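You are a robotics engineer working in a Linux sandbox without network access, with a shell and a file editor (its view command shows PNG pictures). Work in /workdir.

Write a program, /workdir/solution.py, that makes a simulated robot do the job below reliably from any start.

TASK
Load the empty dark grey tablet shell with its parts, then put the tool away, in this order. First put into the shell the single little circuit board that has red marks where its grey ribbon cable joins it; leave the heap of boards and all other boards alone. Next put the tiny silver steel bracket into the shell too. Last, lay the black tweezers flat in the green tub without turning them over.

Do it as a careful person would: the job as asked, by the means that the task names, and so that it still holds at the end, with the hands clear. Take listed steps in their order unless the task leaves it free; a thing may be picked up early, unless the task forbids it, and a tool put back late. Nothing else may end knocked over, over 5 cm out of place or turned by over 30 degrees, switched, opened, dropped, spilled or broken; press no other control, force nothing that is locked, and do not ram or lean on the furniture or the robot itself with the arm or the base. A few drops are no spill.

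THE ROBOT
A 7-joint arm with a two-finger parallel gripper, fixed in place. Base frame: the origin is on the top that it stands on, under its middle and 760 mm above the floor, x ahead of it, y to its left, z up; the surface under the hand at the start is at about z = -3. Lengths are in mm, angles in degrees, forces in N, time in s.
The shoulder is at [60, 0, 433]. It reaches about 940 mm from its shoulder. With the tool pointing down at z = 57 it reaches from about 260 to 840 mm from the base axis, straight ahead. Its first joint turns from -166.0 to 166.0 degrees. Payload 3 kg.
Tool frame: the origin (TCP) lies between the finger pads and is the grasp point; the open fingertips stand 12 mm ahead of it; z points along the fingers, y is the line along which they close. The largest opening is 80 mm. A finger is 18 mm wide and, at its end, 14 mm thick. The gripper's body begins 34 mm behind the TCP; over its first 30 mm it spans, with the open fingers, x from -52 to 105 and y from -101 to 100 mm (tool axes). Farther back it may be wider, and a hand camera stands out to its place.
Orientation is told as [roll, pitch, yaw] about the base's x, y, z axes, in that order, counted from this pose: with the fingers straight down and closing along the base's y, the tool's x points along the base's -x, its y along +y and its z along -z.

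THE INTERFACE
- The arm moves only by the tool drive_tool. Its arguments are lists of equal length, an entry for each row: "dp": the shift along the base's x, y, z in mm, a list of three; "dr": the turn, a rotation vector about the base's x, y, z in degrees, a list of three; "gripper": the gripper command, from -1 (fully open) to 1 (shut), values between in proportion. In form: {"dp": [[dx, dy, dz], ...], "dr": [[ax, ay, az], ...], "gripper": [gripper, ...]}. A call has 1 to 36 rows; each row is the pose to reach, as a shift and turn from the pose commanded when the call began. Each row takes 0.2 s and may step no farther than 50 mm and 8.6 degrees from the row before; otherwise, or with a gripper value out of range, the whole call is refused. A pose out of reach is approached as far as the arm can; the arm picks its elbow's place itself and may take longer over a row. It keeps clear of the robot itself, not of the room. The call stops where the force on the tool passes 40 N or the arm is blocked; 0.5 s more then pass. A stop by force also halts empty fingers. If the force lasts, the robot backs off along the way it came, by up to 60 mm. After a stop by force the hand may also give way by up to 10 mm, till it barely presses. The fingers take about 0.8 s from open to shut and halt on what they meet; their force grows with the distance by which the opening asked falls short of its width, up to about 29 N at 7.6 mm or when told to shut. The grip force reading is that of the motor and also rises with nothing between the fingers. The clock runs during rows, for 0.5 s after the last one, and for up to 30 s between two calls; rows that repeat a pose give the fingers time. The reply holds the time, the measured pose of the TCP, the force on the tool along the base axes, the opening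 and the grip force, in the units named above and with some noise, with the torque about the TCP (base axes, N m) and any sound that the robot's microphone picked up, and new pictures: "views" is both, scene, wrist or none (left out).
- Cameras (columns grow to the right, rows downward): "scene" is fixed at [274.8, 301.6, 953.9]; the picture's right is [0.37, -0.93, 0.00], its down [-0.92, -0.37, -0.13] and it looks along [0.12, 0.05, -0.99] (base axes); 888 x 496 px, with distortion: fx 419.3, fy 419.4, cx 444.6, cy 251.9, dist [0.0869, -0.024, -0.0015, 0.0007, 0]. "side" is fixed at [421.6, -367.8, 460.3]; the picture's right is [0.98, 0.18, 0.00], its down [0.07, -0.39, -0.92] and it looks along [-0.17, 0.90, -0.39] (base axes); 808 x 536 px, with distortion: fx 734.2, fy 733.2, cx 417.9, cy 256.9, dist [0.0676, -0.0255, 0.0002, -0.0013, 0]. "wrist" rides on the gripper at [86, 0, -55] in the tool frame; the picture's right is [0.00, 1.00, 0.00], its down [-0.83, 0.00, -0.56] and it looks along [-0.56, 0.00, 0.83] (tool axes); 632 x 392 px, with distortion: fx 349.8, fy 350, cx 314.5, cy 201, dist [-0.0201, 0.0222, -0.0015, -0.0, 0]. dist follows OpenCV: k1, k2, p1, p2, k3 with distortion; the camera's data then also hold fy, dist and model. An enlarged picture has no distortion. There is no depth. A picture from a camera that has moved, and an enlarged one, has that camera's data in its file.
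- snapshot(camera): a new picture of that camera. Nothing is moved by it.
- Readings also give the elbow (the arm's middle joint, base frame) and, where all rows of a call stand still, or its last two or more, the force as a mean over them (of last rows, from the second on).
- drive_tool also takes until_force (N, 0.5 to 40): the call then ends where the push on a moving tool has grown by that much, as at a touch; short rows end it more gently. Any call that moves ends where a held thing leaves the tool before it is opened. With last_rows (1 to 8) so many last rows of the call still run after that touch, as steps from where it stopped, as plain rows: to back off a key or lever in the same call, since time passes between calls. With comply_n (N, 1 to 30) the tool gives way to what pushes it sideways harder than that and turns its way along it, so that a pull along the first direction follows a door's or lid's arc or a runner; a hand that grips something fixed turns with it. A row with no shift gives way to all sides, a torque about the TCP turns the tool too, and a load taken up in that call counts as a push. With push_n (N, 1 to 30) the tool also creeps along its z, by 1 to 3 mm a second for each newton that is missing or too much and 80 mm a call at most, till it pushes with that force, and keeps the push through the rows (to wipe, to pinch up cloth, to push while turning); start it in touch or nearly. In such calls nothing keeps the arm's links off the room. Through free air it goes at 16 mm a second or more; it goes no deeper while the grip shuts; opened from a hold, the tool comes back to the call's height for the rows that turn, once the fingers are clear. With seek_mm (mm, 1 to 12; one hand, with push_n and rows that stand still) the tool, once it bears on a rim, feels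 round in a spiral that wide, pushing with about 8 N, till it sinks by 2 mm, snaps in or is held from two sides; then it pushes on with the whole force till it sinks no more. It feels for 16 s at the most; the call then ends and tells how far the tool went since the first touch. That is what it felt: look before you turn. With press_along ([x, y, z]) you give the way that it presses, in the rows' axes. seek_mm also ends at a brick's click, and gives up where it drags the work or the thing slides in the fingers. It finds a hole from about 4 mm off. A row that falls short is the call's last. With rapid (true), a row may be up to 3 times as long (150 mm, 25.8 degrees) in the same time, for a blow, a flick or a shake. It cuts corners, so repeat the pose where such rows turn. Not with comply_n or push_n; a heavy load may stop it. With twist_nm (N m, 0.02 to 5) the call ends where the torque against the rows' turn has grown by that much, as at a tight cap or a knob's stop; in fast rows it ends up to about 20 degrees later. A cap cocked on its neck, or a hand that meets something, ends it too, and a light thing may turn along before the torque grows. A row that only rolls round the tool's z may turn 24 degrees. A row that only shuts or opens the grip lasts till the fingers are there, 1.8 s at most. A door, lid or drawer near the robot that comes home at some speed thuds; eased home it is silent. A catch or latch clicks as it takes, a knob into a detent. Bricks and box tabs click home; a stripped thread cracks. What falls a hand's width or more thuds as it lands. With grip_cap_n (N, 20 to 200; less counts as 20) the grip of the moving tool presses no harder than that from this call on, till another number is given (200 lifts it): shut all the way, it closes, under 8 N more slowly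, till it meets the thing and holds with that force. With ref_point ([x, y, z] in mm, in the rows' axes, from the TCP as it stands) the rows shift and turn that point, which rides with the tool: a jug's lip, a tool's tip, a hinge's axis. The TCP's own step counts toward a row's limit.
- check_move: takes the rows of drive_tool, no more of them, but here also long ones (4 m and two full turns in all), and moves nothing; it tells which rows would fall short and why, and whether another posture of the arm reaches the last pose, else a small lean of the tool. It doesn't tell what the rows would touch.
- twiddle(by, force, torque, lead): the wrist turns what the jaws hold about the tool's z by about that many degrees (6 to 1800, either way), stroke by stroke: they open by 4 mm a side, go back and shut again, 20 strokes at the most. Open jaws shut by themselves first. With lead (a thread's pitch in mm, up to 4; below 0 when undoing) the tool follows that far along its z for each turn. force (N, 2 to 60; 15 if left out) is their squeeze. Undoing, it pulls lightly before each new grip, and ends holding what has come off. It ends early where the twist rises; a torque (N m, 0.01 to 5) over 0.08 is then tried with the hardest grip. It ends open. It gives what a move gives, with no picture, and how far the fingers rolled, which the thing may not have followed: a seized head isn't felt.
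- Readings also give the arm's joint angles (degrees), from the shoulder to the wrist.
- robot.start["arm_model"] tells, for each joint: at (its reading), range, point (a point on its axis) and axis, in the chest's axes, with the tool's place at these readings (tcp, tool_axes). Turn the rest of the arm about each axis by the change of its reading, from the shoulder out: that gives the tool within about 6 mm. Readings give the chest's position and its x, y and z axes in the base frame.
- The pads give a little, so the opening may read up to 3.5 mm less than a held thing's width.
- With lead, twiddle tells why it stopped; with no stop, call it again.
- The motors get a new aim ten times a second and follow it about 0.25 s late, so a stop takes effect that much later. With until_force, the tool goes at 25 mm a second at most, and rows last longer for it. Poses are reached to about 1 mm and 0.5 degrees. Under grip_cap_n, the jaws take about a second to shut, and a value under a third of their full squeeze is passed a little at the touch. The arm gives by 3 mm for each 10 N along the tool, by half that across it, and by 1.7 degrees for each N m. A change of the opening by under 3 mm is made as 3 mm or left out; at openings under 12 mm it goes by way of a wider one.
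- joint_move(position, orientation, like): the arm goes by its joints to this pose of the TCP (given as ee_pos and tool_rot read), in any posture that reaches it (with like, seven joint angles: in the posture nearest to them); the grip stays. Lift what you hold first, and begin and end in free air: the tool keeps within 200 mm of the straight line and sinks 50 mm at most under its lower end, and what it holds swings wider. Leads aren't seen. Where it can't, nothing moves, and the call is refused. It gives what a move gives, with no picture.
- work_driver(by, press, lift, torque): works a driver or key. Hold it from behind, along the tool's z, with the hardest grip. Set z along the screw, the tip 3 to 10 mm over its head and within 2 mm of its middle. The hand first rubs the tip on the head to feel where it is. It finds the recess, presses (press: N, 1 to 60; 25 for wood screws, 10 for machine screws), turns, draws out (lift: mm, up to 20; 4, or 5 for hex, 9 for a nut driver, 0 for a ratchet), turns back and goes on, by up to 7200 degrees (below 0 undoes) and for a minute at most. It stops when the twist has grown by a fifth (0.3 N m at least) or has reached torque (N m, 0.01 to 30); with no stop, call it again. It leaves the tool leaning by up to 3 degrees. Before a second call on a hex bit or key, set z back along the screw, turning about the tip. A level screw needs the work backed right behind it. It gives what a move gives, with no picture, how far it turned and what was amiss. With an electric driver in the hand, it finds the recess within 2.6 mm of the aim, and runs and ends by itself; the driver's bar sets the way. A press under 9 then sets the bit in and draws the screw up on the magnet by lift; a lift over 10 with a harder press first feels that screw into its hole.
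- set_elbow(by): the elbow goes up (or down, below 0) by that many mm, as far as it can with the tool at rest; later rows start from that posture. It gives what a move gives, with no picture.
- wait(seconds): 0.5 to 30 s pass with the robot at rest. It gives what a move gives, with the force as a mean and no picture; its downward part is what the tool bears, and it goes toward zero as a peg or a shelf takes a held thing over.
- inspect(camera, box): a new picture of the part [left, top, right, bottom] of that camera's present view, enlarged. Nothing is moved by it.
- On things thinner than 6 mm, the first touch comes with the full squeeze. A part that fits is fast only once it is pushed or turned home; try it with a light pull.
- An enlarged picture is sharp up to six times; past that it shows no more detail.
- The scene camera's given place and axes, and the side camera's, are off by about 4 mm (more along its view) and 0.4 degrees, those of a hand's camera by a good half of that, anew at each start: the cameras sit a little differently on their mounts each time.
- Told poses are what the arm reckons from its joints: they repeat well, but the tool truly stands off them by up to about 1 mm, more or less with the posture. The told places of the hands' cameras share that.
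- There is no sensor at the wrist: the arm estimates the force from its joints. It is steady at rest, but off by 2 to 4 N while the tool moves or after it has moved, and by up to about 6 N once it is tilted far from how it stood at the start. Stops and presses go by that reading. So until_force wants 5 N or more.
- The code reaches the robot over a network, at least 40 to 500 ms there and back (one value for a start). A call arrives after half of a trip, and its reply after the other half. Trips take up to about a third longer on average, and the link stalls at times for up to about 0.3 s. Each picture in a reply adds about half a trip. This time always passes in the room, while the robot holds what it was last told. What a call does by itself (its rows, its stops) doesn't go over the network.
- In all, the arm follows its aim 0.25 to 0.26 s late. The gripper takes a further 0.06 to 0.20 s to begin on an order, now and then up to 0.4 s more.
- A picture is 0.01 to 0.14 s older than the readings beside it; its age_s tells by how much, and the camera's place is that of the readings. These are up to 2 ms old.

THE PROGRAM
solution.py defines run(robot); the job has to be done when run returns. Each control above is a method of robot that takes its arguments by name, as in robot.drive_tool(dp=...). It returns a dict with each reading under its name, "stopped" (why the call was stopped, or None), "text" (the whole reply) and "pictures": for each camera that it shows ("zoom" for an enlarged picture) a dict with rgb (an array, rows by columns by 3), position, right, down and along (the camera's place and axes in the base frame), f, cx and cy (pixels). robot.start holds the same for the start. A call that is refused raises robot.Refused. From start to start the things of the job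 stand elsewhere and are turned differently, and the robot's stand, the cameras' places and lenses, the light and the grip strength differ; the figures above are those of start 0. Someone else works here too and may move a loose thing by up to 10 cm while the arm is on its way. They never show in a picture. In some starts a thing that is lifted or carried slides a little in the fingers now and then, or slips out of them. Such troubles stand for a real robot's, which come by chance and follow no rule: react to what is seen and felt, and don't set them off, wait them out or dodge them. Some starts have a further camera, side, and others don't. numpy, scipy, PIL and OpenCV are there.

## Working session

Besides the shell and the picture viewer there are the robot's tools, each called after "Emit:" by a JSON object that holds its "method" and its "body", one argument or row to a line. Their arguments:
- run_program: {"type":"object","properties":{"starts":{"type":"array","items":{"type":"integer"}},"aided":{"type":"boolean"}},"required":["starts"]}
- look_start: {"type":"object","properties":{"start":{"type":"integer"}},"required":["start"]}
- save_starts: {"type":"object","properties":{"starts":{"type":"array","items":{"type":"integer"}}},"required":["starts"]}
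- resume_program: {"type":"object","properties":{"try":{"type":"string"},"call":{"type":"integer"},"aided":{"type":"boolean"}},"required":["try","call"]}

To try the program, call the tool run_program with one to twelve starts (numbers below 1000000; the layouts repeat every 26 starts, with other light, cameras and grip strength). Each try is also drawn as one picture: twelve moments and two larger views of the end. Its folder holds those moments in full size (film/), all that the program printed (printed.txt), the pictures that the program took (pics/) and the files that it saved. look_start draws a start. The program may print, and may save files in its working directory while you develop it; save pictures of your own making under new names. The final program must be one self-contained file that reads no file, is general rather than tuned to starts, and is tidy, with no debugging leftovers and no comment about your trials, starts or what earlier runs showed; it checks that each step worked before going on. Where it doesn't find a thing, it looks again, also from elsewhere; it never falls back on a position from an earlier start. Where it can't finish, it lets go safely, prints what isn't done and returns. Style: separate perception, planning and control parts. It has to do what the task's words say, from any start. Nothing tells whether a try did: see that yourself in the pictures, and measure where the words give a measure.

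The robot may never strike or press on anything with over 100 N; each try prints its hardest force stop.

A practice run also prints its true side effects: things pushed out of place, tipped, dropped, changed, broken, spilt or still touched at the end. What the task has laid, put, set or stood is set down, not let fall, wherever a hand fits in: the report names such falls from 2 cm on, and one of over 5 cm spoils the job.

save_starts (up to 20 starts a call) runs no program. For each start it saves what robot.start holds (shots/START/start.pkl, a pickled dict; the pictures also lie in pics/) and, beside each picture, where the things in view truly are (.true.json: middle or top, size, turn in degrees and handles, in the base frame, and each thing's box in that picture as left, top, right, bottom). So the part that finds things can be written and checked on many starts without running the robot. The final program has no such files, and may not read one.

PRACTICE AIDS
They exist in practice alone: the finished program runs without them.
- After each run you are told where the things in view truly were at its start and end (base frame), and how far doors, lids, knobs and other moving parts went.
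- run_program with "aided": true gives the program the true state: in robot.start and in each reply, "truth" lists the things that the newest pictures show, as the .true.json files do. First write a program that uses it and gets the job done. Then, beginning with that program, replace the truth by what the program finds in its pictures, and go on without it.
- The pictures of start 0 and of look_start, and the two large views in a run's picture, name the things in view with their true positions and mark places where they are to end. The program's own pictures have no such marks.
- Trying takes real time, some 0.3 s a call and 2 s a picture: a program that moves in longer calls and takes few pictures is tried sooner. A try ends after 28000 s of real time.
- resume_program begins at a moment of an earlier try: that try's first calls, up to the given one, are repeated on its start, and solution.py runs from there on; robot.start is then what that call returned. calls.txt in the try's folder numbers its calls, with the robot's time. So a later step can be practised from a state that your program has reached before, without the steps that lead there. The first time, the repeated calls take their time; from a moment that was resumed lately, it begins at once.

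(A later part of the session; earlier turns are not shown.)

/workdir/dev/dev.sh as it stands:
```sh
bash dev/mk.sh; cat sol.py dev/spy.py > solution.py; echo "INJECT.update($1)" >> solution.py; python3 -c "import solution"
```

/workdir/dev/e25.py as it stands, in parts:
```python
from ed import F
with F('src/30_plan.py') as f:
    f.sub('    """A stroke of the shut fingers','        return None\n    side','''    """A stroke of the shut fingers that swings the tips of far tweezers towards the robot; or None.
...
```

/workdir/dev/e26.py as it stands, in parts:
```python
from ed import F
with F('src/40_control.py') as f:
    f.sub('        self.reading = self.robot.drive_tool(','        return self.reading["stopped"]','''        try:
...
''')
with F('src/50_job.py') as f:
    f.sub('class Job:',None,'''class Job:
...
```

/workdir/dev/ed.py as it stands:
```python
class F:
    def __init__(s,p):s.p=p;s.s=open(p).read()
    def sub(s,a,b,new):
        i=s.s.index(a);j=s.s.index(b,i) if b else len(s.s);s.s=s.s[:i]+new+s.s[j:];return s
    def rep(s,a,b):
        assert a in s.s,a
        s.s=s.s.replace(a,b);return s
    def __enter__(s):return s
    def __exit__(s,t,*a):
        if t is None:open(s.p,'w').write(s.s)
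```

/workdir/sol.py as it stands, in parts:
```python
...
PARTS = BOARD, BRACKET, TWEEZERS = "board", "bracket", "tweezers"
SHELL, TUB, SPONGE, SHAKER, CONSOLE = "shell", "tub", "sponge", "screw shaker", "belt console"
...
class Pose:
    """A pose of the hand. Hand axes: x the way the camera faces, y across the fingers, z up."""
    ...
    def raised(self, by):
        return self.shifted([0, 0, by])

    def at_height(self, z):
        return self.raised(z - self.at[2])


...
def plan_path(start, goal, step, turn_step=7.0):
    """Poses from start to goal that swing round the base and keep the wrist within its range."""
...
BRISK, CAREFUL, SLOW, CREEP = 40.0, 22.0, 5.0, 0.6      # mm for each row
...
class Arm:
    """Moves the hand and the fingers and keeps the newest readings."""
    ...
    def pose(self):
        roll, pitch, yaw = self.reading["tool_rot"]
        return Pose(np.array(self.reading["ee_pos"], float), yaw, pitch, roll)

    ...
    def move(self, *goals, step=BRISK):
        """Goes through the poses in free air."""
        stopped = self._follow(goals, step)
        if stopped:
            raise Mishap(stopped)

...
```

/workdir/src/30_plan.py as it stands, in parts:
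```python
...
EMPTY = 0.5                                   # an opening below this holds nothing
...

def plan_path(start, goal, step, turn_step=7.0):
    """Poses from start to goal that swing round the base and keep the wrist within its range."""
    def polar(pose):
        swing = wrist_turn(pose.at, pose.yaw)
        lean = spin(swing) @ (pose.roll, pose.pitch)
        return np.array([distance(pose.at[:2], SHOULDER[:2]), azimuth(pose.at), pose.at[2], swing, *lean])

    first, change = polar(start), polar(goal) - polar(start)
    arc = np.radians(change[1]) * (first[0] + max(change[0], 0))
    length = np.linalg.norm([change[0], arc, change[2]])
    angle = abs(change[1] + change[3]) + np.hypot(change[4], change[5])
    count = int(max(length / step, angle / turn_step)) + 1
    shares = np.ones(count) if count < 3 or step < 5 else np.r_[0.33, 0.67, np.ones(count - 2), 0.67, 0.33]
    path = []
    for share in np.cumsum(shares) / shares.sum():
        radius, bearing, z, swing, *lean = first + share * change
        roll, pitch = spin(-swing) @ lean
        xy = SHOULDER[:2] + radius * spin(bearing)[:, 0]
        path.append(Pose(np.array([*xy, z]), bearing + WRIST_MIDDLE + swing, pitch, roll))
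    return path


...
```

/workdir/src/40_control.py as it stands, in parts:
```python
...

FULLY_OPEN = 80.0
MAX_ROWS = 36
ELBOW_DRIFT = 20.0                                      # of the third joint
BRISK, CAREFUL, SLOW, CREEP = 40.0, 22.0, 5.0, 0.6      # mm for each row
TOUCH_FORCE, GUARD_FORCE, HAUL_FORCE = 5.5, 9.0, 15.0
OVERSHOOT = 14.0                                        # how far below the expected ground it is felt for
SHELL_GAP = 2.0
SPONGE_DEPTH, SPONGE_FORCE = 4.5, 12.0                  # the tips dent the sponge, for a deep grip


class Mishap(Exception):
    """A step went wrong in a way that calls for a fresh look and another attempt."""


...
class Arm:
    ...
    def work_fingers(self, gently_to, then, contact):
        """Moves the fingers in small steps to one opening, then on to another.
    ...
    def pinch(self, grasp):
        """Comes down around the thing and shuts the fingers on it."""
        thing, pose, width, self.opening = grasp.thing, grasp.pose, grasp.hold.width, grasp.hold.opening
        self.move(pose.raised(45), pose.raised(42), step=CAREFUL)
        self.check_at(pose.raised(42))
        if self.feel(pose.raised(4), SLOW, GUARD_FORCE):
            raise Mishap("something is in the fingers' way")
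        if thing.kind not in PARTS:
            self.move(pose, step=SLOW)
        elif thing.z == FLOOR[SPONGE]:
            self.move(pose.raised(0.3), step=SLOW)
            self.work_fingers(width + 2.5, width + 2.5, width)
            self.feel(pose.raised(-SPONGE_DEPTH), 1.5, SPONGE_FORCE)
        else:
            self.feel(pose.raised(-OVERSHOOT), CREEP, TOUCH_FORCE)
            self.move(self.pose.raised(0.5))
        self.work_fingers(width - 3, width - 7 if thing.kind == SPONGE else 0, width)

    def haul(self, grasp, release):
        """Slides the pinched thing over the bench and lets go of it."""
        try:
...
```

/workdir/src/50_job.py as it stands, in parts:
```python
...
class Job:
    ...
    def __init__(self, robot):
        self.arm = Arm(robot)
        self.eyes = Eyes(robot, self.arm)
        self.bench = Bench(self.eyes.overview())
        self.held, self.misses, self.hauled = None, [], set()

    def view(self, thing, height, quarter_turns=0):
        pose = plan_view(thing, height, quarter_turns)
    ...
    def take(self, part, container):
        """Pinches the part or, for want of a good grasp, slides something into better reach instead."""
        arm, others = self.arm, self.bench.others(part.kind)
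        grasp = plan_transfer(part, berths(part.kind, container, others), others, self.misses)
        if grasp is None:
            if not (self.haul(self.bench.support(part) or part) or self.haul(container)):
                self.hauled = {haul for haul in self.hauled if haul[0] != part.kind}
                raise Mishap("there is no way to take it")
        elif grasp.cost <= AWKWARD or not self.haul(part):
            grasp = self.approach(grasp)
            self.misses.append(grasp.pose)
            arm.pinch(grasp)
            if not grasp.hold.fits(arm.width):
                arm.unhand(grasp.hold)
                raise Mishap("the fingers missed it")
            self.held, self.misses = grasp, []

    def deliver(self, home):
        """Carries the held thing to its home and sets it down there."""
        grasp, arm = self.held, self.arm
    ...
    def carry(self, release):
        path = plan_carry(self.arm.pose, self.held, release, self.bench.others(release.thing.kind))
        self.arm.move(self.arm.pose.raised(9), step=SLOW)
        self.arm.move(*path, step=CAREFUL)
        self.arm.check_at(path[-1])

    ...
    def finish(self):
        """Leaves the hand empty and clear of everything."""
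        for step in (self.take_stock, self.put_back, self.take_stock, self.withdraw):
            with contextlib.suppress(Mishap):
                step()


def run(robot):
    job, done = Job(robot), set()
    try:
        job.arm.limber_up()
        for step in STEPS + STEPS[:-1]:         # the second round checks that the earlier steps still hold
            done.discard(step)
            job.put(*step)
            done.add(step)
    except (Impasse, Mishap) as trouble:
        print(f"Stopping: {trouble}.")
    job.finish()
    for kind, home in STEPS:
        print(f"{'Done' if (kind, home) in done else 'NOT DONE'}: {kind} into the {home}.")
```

Emit:
{"method": "resume_program", "body": {
  "try": "030_start88",
  "call": 64,
  "aided": true
}}

```text
start 88: the program ran to its end; ended at 205 s after 17 calls; force stops 0; side effects: none; picture: runs/035_start88/film.png
truly, at the start (base frame, mm): returned board middle [417.0, 601.0, 34.0], turned -45.0 degrees; tablet shell middle [258.0, 431.0, 5.0], turned 137.0 degrees; steel bracket middle [393.0, 560.0, 34.0], turned -180.0 degrees; tweezers middle [559.0, 470.0, 4.0], turned 87.0 degrees; green pass tub inside top [375.0, 332.0, 2.0], turned 135.0 degrees; green pass tub middle [375.0, 332.0, 18.0], turned 135.0 degrees; foam sheet middle [174.0, 432.0, 0.0], its own corners [[351.0, 472.0, 1.0], [203.0, 590.0, 1.0], [-2.0, 393.0, -2.0], [145.0, 275.0, -2.0]], 100% lying open; ribbon cable middle [449.0, 569.0, 31.0], turned to 4.4 degrees (shut 0.0, open 120.0); sponge middle [403.0, 587.0, 16.0]; strap snap middle [224.0, 622.0, 11.0], turned -1.0 degrees; ribbon cable middle [495.0, 523.0, 21.0], turned to 8.1 degrees (shut 0.0, open 120.0); wrist strap middle [186.0, 622.0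, 11.0], its own corners [[219.0, 624.0, 1.0], [218.0, 620.0, 1.0], [218.0, 620.0, 22.0], [218.0, 624.0, 22.0]], 17% lying open; tweezer leg middle [562.0, 468.0, 4.0], turned to -0.0 degrees (shut 0.0, open 3.0); charging board middle [69.0, 611.0, 1.0], turned 97.0 degrees; emergency stop middle [554.0, 109.0, 86.0], slid to 0.0 (shut 0.0, open 6.0); charging board middle [51.0, 624.0, 13.0], turned 83.0 degrees
truly, at the end (base frame, mm): returned board middle [226.0, 398.0, 5.0], turned 27.0 degrees; tablet shell middle [258.0, 431.0, 5.0], turned 137.0 degrees; steel bracket middle [250.0, 453.0, 5.0], turned -172.0 degrees; tweezers middle [562.0, 470.0, 4.0], turned 84.0 degrees; green pass tub inside top [375.0, 332.0, 2.0], turned 135.0 degrees; tweezer leg middle [562.0, 468.0, 1.0], turned to -0.0 degrees (shut 0.0, open 3.0); sponge middle [402.0, 585.0, 16.0]; screw shaker middle [668.0, 336.0, 15.0], turned 155.0 degrees; ribbon cable middle [326.0, 449.0, 4.0], turned to -0.6 degrees (shut 0.0, open 120.0); green pass tub middle [375.0, 332.0, 18.0], turned 135.0 degrees; ribbon cable middle [267.0, 419.0, 4.0], turned to 0.6 degrees (shut 0.0, open 120.0); earth cord middle [279.0, 700.0, 2.0]; strap snap middle [224.0, 622.0, 11.0], turned -1.0 degrees; wrist strap middle [186.0, 622.0, 11.0], its own corners [[219.0, 624.0, 1.0], [218.0, 620.0, 1.0], [218.0, 620.0, 22.0], [218.0, 624.0, 22.0]], 17% lying open; foam sheet middle [174.0, 432.0, 0.0], its own corners [[351.0, 472.0, 1.0], [203.0, 590.0, 1.0], [-2.0, 393.0, -2.0], [145.0, 275.0, -2.0]], 100% lying open; emergency stop middle [554.0, 109.0, 86.0], slid to 0.0 (shut 0.0, open 6.0)
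truly, parts that move: ribbon cable turns from 0 (shut) to 120 (open) degrees: 4.4 at the start, 4.4 to 4.4 on the way, 4.4 at the end; ribbon cable turns from 0 (shut) to 120 (open) degrees: 8.1 at the start, 8.1 to 8.1 on the way, 8.1 at the end; tweezer leg turns from 0 (shut) to 3 (open) degrees: -0 at the start, -0 to 2.8 on the way, -0 at the end; emergency stop slides from 0 (shut) to 6 (open) mm: 0 at the start, 0 to 0 on the way, 0 at the end; ribbon cable turns from 0 (shut) to 120 (open) degrees: -0.6 at the start, -0.6 to -0.6 on the way, -0.6 at the end; ribbon cable turns from 0 (shut) to 120 (open) degrees: 0.6 at the start, 0.6 to 0.6 on the way, 0.6 at the end
1.3 [{'name': 'tweezers', 'centre': [558.0, 470.0, 4.0], 'size': [120.0, 5.0, 8.0], 'yaw': 86.0, 'tilt': 1, 'foot_top_z': [-1.0, 9.0]}, {'name': 'tweezer leg', 'centre': [559.0, 468.0, 4.0], 'moves': 'turns', 'axis': [0.01, -0.02, -1.0], 'pivot': [562.0, 515.0, 3.0], 'now': 2.0, 'shut_open': [0.0, 3.0]}]
10 0 opened [562. 470.] 264 tilt 90
```

```bash
cd /workdir && ls runs/034_start88/pics runs/035_start88/pics | tr '\n' ' '; python3 -c "
import cv2,glob,numpy as np
ims=[cv2.imread(sorted(glob.glob(f'runs/{r}/pics/*wrist.png'))[-1]) for r in ('031_start83','034_start88','033_start88','035_start88','032_start88')]
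cv2.imwrite('v/a.png',np.hstack([cv2.resize((255*(i[:330,255:375]/255)**.6).astype(np.uint8),None,fx=2.5,fy=2.5,interpolation=cv2.INTER_CUBIC) for i in ims]))"
```

```text
runs/034_start88/pics: 091_wrist.json 091_wrist.png 093_scene.json 093_scene.png  runs/035_start88/pics: 090_wrist.json 090_wrist.png 091_scene.json 091_scene.png 098_wrist.json 098_wrist.png 103_wrist.json 103_wrist.png 104_scene.json 104_scene.png 
```

View /workdir/v/a.png

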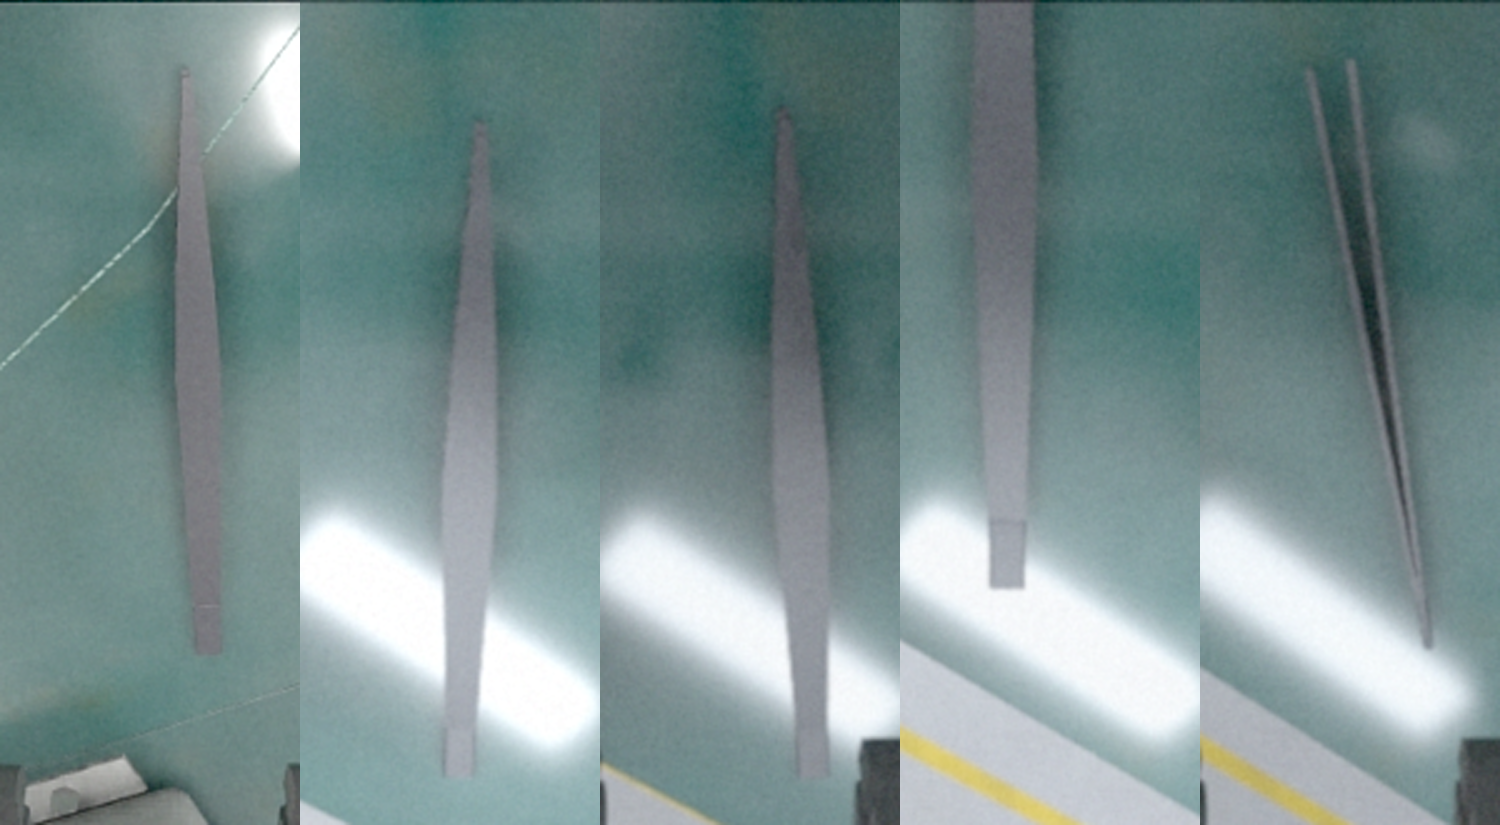

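```bash
cd /workdir && python3 - <<'E'
import glob,re
n=0;S=set()
for f in sorted(glob.glob('runs/0*/printed.txt')):
    t=open(f).read()
    if len(t)<5000:continue
    n+=1;S.add(f.split('start')[1].split('/')[0])
    L=t.split('\n');o=[]
    for i,l in enumerate(L):
        if 'left the' in l and 'stopped in row' in l:o.append(' '.join(l.split()[1:3]))
    if o:print(f[5:-12],'INJ' if 'INJECT' in t else '',o)
print(n,len(S))
E
```

```text
005_start1  ['carry 68.6', 'stopped in']
008_start2  ['lift 28.2', 'stopped in']
009_start32  ['carry 26.4', 'stopped in', 'over board']
009_start39  ['carry 30.3', 'stopped in']
009_start42  ['carry 67.6', 'stopped in']
010_start2  ['lift 104.9', 'stopped in']
015_start1  ['deliver.carry board']
015_start10  ['deliver.carry board']
017_start3  ['deliver.carry bracket']
017_start8  ['deliver.carry tweezers']
018_start17 INJ ['deliver.carry bracket']
023_start37  ['deliver.carry board']
030_start79  ['deliver.carry board', 'deliver.carry bracket']
030_start83  ['deliver.carry tweezers', 'deliver.carry tweezers']
72 53
```

```bash
cd /workdir && python3 dev/story.py 17s8 | cut -c1-600; python3 dev/story.py 18 | sed 's/[a-z][a-z]#[^ ]* //g' | cut -c1-400; grep -B6 -A3 "left the" runs/017_start8/printed.txt | cut -c1-170;  grep -B3 -A6 "left the" runs/010_start2/printed.txt | cut -c1-170 | head -20
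```

```text
017_start8 bo#6=1.26/1 bo#8=1.22/1 w42.8@30 {z3 t0} bo#28=1.11/2 bo#30=1.23/2 br#34=1.00/1 br#36=.95/1 w25.0@30 {z3 t0} br#55=1.02/2 br#57=1.02/1 tw#61=.91/3 tw#63- w1.0@2 [it slipped] {z17 t18} tw#79=.95/7 tw#81=.69/4 w1.5@2 {z2 t1} tw#99=1.07/3 tw#101=1.05/2
018_start13 w42.8@29 [INJECT board 9 36] [it slipped] {z32 t0} w42.8@29 {z3 t0} {z32 t1} w25.0@29 [INJECT bracket 15 22] [it slipped] {z6 t0} w1.0@1 [INJECT tweezers 6 13] [it slipped] {z0 t90} [Stopping: the tweezers can't be found.] [Not done: the tweezers is not in the tub.]
018_start14 w43.1@30 [INJECT board 18 29] [it slipped] {z0 t3} w43.0@3 {z3 t0} {z32 t0} w25.3@29 [INJECT bracket 5 19] [it slipped] {z0 t0} w0.0@0 [the fingers missed it] {z0 t0} w25.3@0 {z3 t0} w1.3@1 [INJECT tweezers 9 20] [it slipped] {z0 t90} w7.5@0 {z2 t90} tw#156=1.01/4
018_start16 [Stopping: the shell can't be found.] [Not done: the board is not in the shell.] [Not done: the bracket is not in the shell.] [Not done: the tweezers is not in the tub.]
018_start17 w42.8@29 [INJECT board 27 33] [it slipped] {z3 t0} w42.8@3 {z2 t0} w25.1@29 [INJECT bracket 7 23] [it slipped] {z0 t0} w7.3@0 [it slipped] <STOP 95> w0.0@1 [the fingers missed it] {z0 t0} w0.4@1 <STOP 110> w0.4@1 [the fingers missed it] {z0 t0} [the fingers missed it] {z0 t0} w0.0@2 [the fingers missed it] {z0 t0} w24.8@1 {z3 t2} w1.1@0 [INJECT tweezers 1 21] [it slipped] {z-3 t90} w6.
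018_start18 w23.8@30 [INJECT board 12 33] [it slipped] {z32 t0} w42.9@30 <shell by 112> [the shell has moved] {z3 t0} {z35 t11} w25.4@29 [INJECT bracket 7 15] <shell by 127> [it slipped] {z0 t1} {z34 t10} w25.1@28 {z0 t1} {z1 t1} [the arm fell short] [the arm fell short] [the arm fell short] [the arm fell short] [the arm fell short] [the arm fell short] [the arm fell short] [the arm fell short] [t
018_start24 w42.8@29 [INJECT board 18 35] [it slipped] {z32 t0} w42.8@30 {z3 t0} {z32 t0} w24.8@29 [INJECT bracket 1 17] [it slipped] {z32 t0} w25.2@29 {z4 t1} haulw0.0@5 <tub by 53> {z-1 t90} [Stopping: there is no way to take the tweezers.] [Not done: the tweezers is not in the tub.]
   PLAN plan_release (-25, 0) 180 8.0 [328.4 520.1  16. ] 90 16.0 0.0 cost 4.8 tweezers [328.4 496.6] yaw -90 z 2.0 s 0.00
   TRUTH tweezers [347. 754.] yaw 28 z 10.0 s 1.00 by 1
69 deliver.carry tweezers 188.2 [325.0, 742.0, 24.5] [0, 16, -154] Fz 0.6 w 1.0 38.9 q 52 -111  
   TRUTH tweezers [332. 633.] yaw -88 z 38.0 s 2.00 by 155
70 deliver.carry tweezers 196.4 [332.2, 658.3, 52.9] [-2, 19, 90] Fz 1.0 w 1.0 39.3 q 47 -12  
   TRUTH tweezers [331. 538.] yaw -89 z 17.0 s 18.00 by 95
71 deliver.carry tweezers 198.9 [330.2, 535.1, 51.8] [0, 14, 90] Fz 0.3 w 0.0 30.3 q 98 -6 stopped in row 9: the held thing left the tool; the commande 
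Another attempt for the tweezers: it slipped
72 take_stock.still_holds tweezers 200.8 [330.3, 535.4, 51.7] [0, 14, 90] Fz 0.3 w 0.0 30.2 q 98 -6  
73 take_stock.unhand.work_fingers tweezers 203.7 [330.4, 535.4, 51.7] [0, 14, 90] Fz 0.2 w 14.0 0.0 q 98 -6  
55 descend 98.0 [573.4, 511.2, 12.7] [-0.2, 0.0, 113.1] Fz 1.8 w 19.8 0.1 q4,7 69.2 -63.2  
56 descend 101.2 [573.3, 511.2, 12.6] [-0.2, 0.0, 113.1] Fz 1.2 w 1.7 32.1 q4,7 69.2 -63.2  
57 lift 103.2 [573.0, 510.9, 28.0] [-0.2, -0.1, 113.1] Fz 1.1 w 1.7 32.1 q4,7 71.4 -63.1  
58 lift 104.9 [573.1, 510.9, 91.3] [-0.2, -0.1, 113.1] Fz 0.6 w 0.0 24.6 q4,7 77.8 -62.8 stopped in row 6: the held thing left the tool; the commanded pose is now the mea
MISHAP stopped in row 6: the held thing left the tool; the commanded pose is now the measured one
60 mishap tweezers 107.5 [598.4, 450.9, 220.3] [-0.1, -0.2, 113.2] Fz 2.3 w 79.9 0.1 q4,7 89.8 -68.3  
tweezers [577. 509.] yaw 113 z 0.0 tilt 1
tweezers [577. 509.] yaw 113 z 0.0 tilt 1
PLAN Hold(spot=(5, 0), yaw=0, width=4, gap=8.0, bite=5.0, cost=0.25) Pose(at=array([575.04634436, 513.60252427,  12.        ]), yaw=113.0, pitch=np.float64(0.0), roll=np.
62 lost tweezers 112.3 [578.8, 504.9, 109.9] [0.0, 0.3, 113.1] Fz 2.6 w 79.9 0.0 q4,7 78.7 -62.9  
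64 close tweezers 114.3 [575.4, 513.0, 46.4] [0.1, -0.2, 112.8] Fz 4.1 w 20.1 0.1 q4,7 71.9 -62.2  
```

```bash
cd /workdir && cat > dev/x6.py <<'E'


def run(robot):
    arm=Arm(robot);arm.opening=0
    try:
        arm.move(arm.pose.raised(9),step=SLOW);arm.move(arm.pose.at_height(52),step=CAREFUL)
        arm.move(*plan_path(arm.pose,Pose(np.array([377,265,52.]),45),V,V/2))
    except Mishap as m:print(m,arm.pose)
    print([(t['centre'],t['yaw'],t.get('tilt')) for t in robot.snapshot(camera='wrist')['truth'] if t['name']=='tweezers'])
E
cat sol.py dev/x6.py > solution.py; echo "V=5" >> solution.py
```

```text
(no output)
```

Emit:
{"method": "resume_program", "body": {
  "try": "030_start83",
  "call": 68,
  "aided": true
}}

```text
start 83: the program ran to its end; ended at 209 s after 5 calls; force stops 0; side effects: tweezers is still touched; tweezers leg is still touched; picture: runs/036_start83/film.png
truly, at the start (base frame, mm): returned board middle [417.0, 531.0, 34.0], turned -45.0 degrees; tablet shell middle [204.0, 389.0, 5.0], turned 56.0 degrees; steel bracket middle [377.0, 501.0, 34.0], turned -117.0 degrees; tweezers middle [510.0, 193.0, 4.0], turned -70.0 degrees; green pass tub inside top [375.0, 262.0, 2.0], turned 135.0 degrees; emergency stop middle [554.0, 38.0, 86.0], slid to 0.0 (shut 0.0, open 6.0); tweezer leg middle [507.0, 194.0, 4.0], turned to -0.0 degrees (shut 0.0, open 3.0); green pass tub middle [375.0, 262.0, 18.0], turned 135.0 degrees; belt speed dial middle [563.0, -52.0, 65.0], turned to 0.0 degrees (shut 0.0, open 90.0); belt stop button middle [617.0, -16.0, 62.0], slid to -0.0 (shut 0.0, open 4.0); belt start button middle [652.0, -51.0, 62.0], slid to -0.0 (shut 0.0, open 4.0); belt mains switch middle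 [607.0, -96.0, 65.0], turned to 90.0 degrees (shut 0.0, open 90.0); screw shaker middle [668.0, 265.0, 15.0], turned 155.0 degrees; ribbon cable middle [495.0, 452.0, 21.0], turned to 8.2 degrees (shut 0.0, open 120.0); blue test tub middle [407.0, -194.0, 18.0], turned -135.0 degrees; ribbon cable middle [449.0, 498.0, 31.0], turned to 4.4 degrees (shut 0.0, open 120.0)
truly, at the end (base frame, mm): returned board middle [170.0, 410.0, 5.0], turned -14.0 degrees; tablet shell middle [204.0, 389.0, 5.0], turned 56.0 degrees; steel bracket middle [211.0, 359.0, 5.0], turned 176.0 degrees; tweezers middle [372.0, 260.0, 40.0], turned 47.0 degrees; tweezer leg middle [372.0, 258.0, 40.0], turned to 2.8 degrees (shut 0.0, open 3.0); green pass tub middle [375.0, 262.0, 18.0], turned 135.0 degrees; ribbon cable middle [279.0, 383.0, 4.0], turned to -0.6 degrees (shut 0.0, open 120.0); ribbon cable middle [215.0, 399.0, 4.0], turned to 0.6 degrees (shut 0.0, open 120.0); foam sheet middle [174.0, 362.0, 0.0], its own corners [[351.0, 401.0, 1.0], [203.0, 519.0, 1.0], [-2.0, 322.0, -2.0], [145.0, 204.0, -2.0]], 100% lying open; sponge middle [402.0, 515.0, 16.0]; emergency stop middle [554.0, 38.0, 86.0], slid to 0.0 (shut 0.0, open 6.0); screw shaker middle [668.0, 265.0, 15.0], turned 155.0 degrees; strap snap middle [224.0, 551.0, 11.0], turned -1.0 degrees; wrist strap middle [186.0, 552.0, 11.0], its own corners [[219.0, 553.0, 1.0], [218.0, 549.0, 1.0], [218.0, 549.0, 22.0], [218.0, 553.0, 22.0]], 17% lying open; belt speed dial middle [563.0, -52.0, 65.0], turned to 0.0 degrees (shut 0.0, open 90.0); belt stop button middle [617.0, -16.0, 62.0], slid to -0.0 (shut 0.0, open 4.0)
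truly, parts that move: emergency stop slides from 0 (shut) to 6 (open) mm: 0 at the start, 0 to 0 on the way, 0 at the end; tweezer leg turns from 0 (shut) to 3 (open) degrees: -0 at the start, -0 to 2.8 on the way, 2.8 at the end; belt speed dial turns from 0 (shut) to 90 (open) degrees: 0 at the start, 0 to 0 on the way, 0 at the end; belt stop button slides from 0 (shut) to 4 (open) mm: -0 at the start, -0 to -0 on the way, -0 at the end; belt start button slides from 0 (shut) to 4 (open) mm: -0 at the start, -0 to -0 on the way, -0 at the end; belt mains switch turns from 0 (shut) to 90 (open) degrees: 90 at the start, 90 to 90 on the way, 90 at the end; ribbon cable turns from 0 (shut) to 120 (open) degrees: 8.2 at the start, 8.2 to 8.2 on the way, 8.2 at the end; ribbon cable turns from 0 (shut) to 120 (open) degrees: 4.4 at the start, 4.4 to 4.4 on the way, 4.4 at the end
[([372.0, 260.0, 40.0], 47.0, 1)]
```

```bash
cd /workdir && export PYTHONPATH=$PYTHONPATH:dev; python3 - <<'E'
from ed import F
with F('src/30_plan.py') as f:
    f.rep('def plan_path(start, goal, step, turn_step=7.0):','def plan_path(start, goal, step):')
    f.rep('angle / turn_step)) + 1','angle / np.clip(step / 2, 4, 7))) + 1')
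with F('src/40_control.py') as f:
    f.sub('FULLY_OPEN = 80.0','\n\nclass Mishap','''FULLY_OPEN = 80.0
MAX_ROWS = 36
ELBOW_DRIFT = 20.0                            # of the third joint
BRISK, CAREFUL, GENTLE, SLOW, CREEP = 40.0, 22.0, 8.0, 5.0, 0.6      # mm for each row
TOUCH_FORCE, GUARD_FORCE, HAUL_FORCE = 5.5, 9.0, 15.0
FIRM_GRIP = 17.0
OVERSHOOT = 14.0                              # how far below the expected ground it is felt for
SHELL_GAP = 2.0                               # how far above the shell's floor a part is let go
SPONGE_DEPTH, SPONGE_FORCE = 4.5, 12.0        # the tips dent the sponge, for a deep grip
''')
    f.rep('''        self.work_fingers(width - 3, width - 7 if thing.kind == SPONGE else 0, width)
''','''        self.work_fingers(width - 3, width - 7 if thing.kind == SPONGE else 0, width)
        if thing.kind in PARTS and self.width > EMPTY and self.reading["grasp_force"] < FIRM_GRIP:
            self.work_fingers(self.width + 6, 0, FULLY_OPEN)
''')
with F('src/50_job.py') as f:
    f.rep("self.arm.move(*path, step=CAREFUL)","self.arm.move(*path, step=GENTLE if release.thing.kind == TWEEZERS else CAREFUL)")
    f.rep('''        self.held, self.misses, self.hauled = None, [], set()
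''','''        self.held, self.misses, self.hauled = None, [], set()
        self.tweezers_toppled = False
''')
    f.rep('''            self.held, self.misses = grasp, []
''','''            self.held, self.misses = grasp, []
            if part.kind == TWEEZERS:           # upright ones are squeezed shut
                self.tweezers_toppled = arm.width > grasp.hold.width
''')
    f.rep('''    job.finish()
''','''    job.finish()
    if job.tweezers_toppled:
        print("The tweezers have fallen onto their side.")
        done.discard((TWEEZERS, TUB))
''')
E
bash dev/dev.sh "board=1,bracket=1"; awk 'length>116{print FILENAME":"FNR": "length}' src/*.py
```

```text
src/21_find.py:58: 117
src/21_find.py:168: 121
src/30_plan.py:203: 117
```

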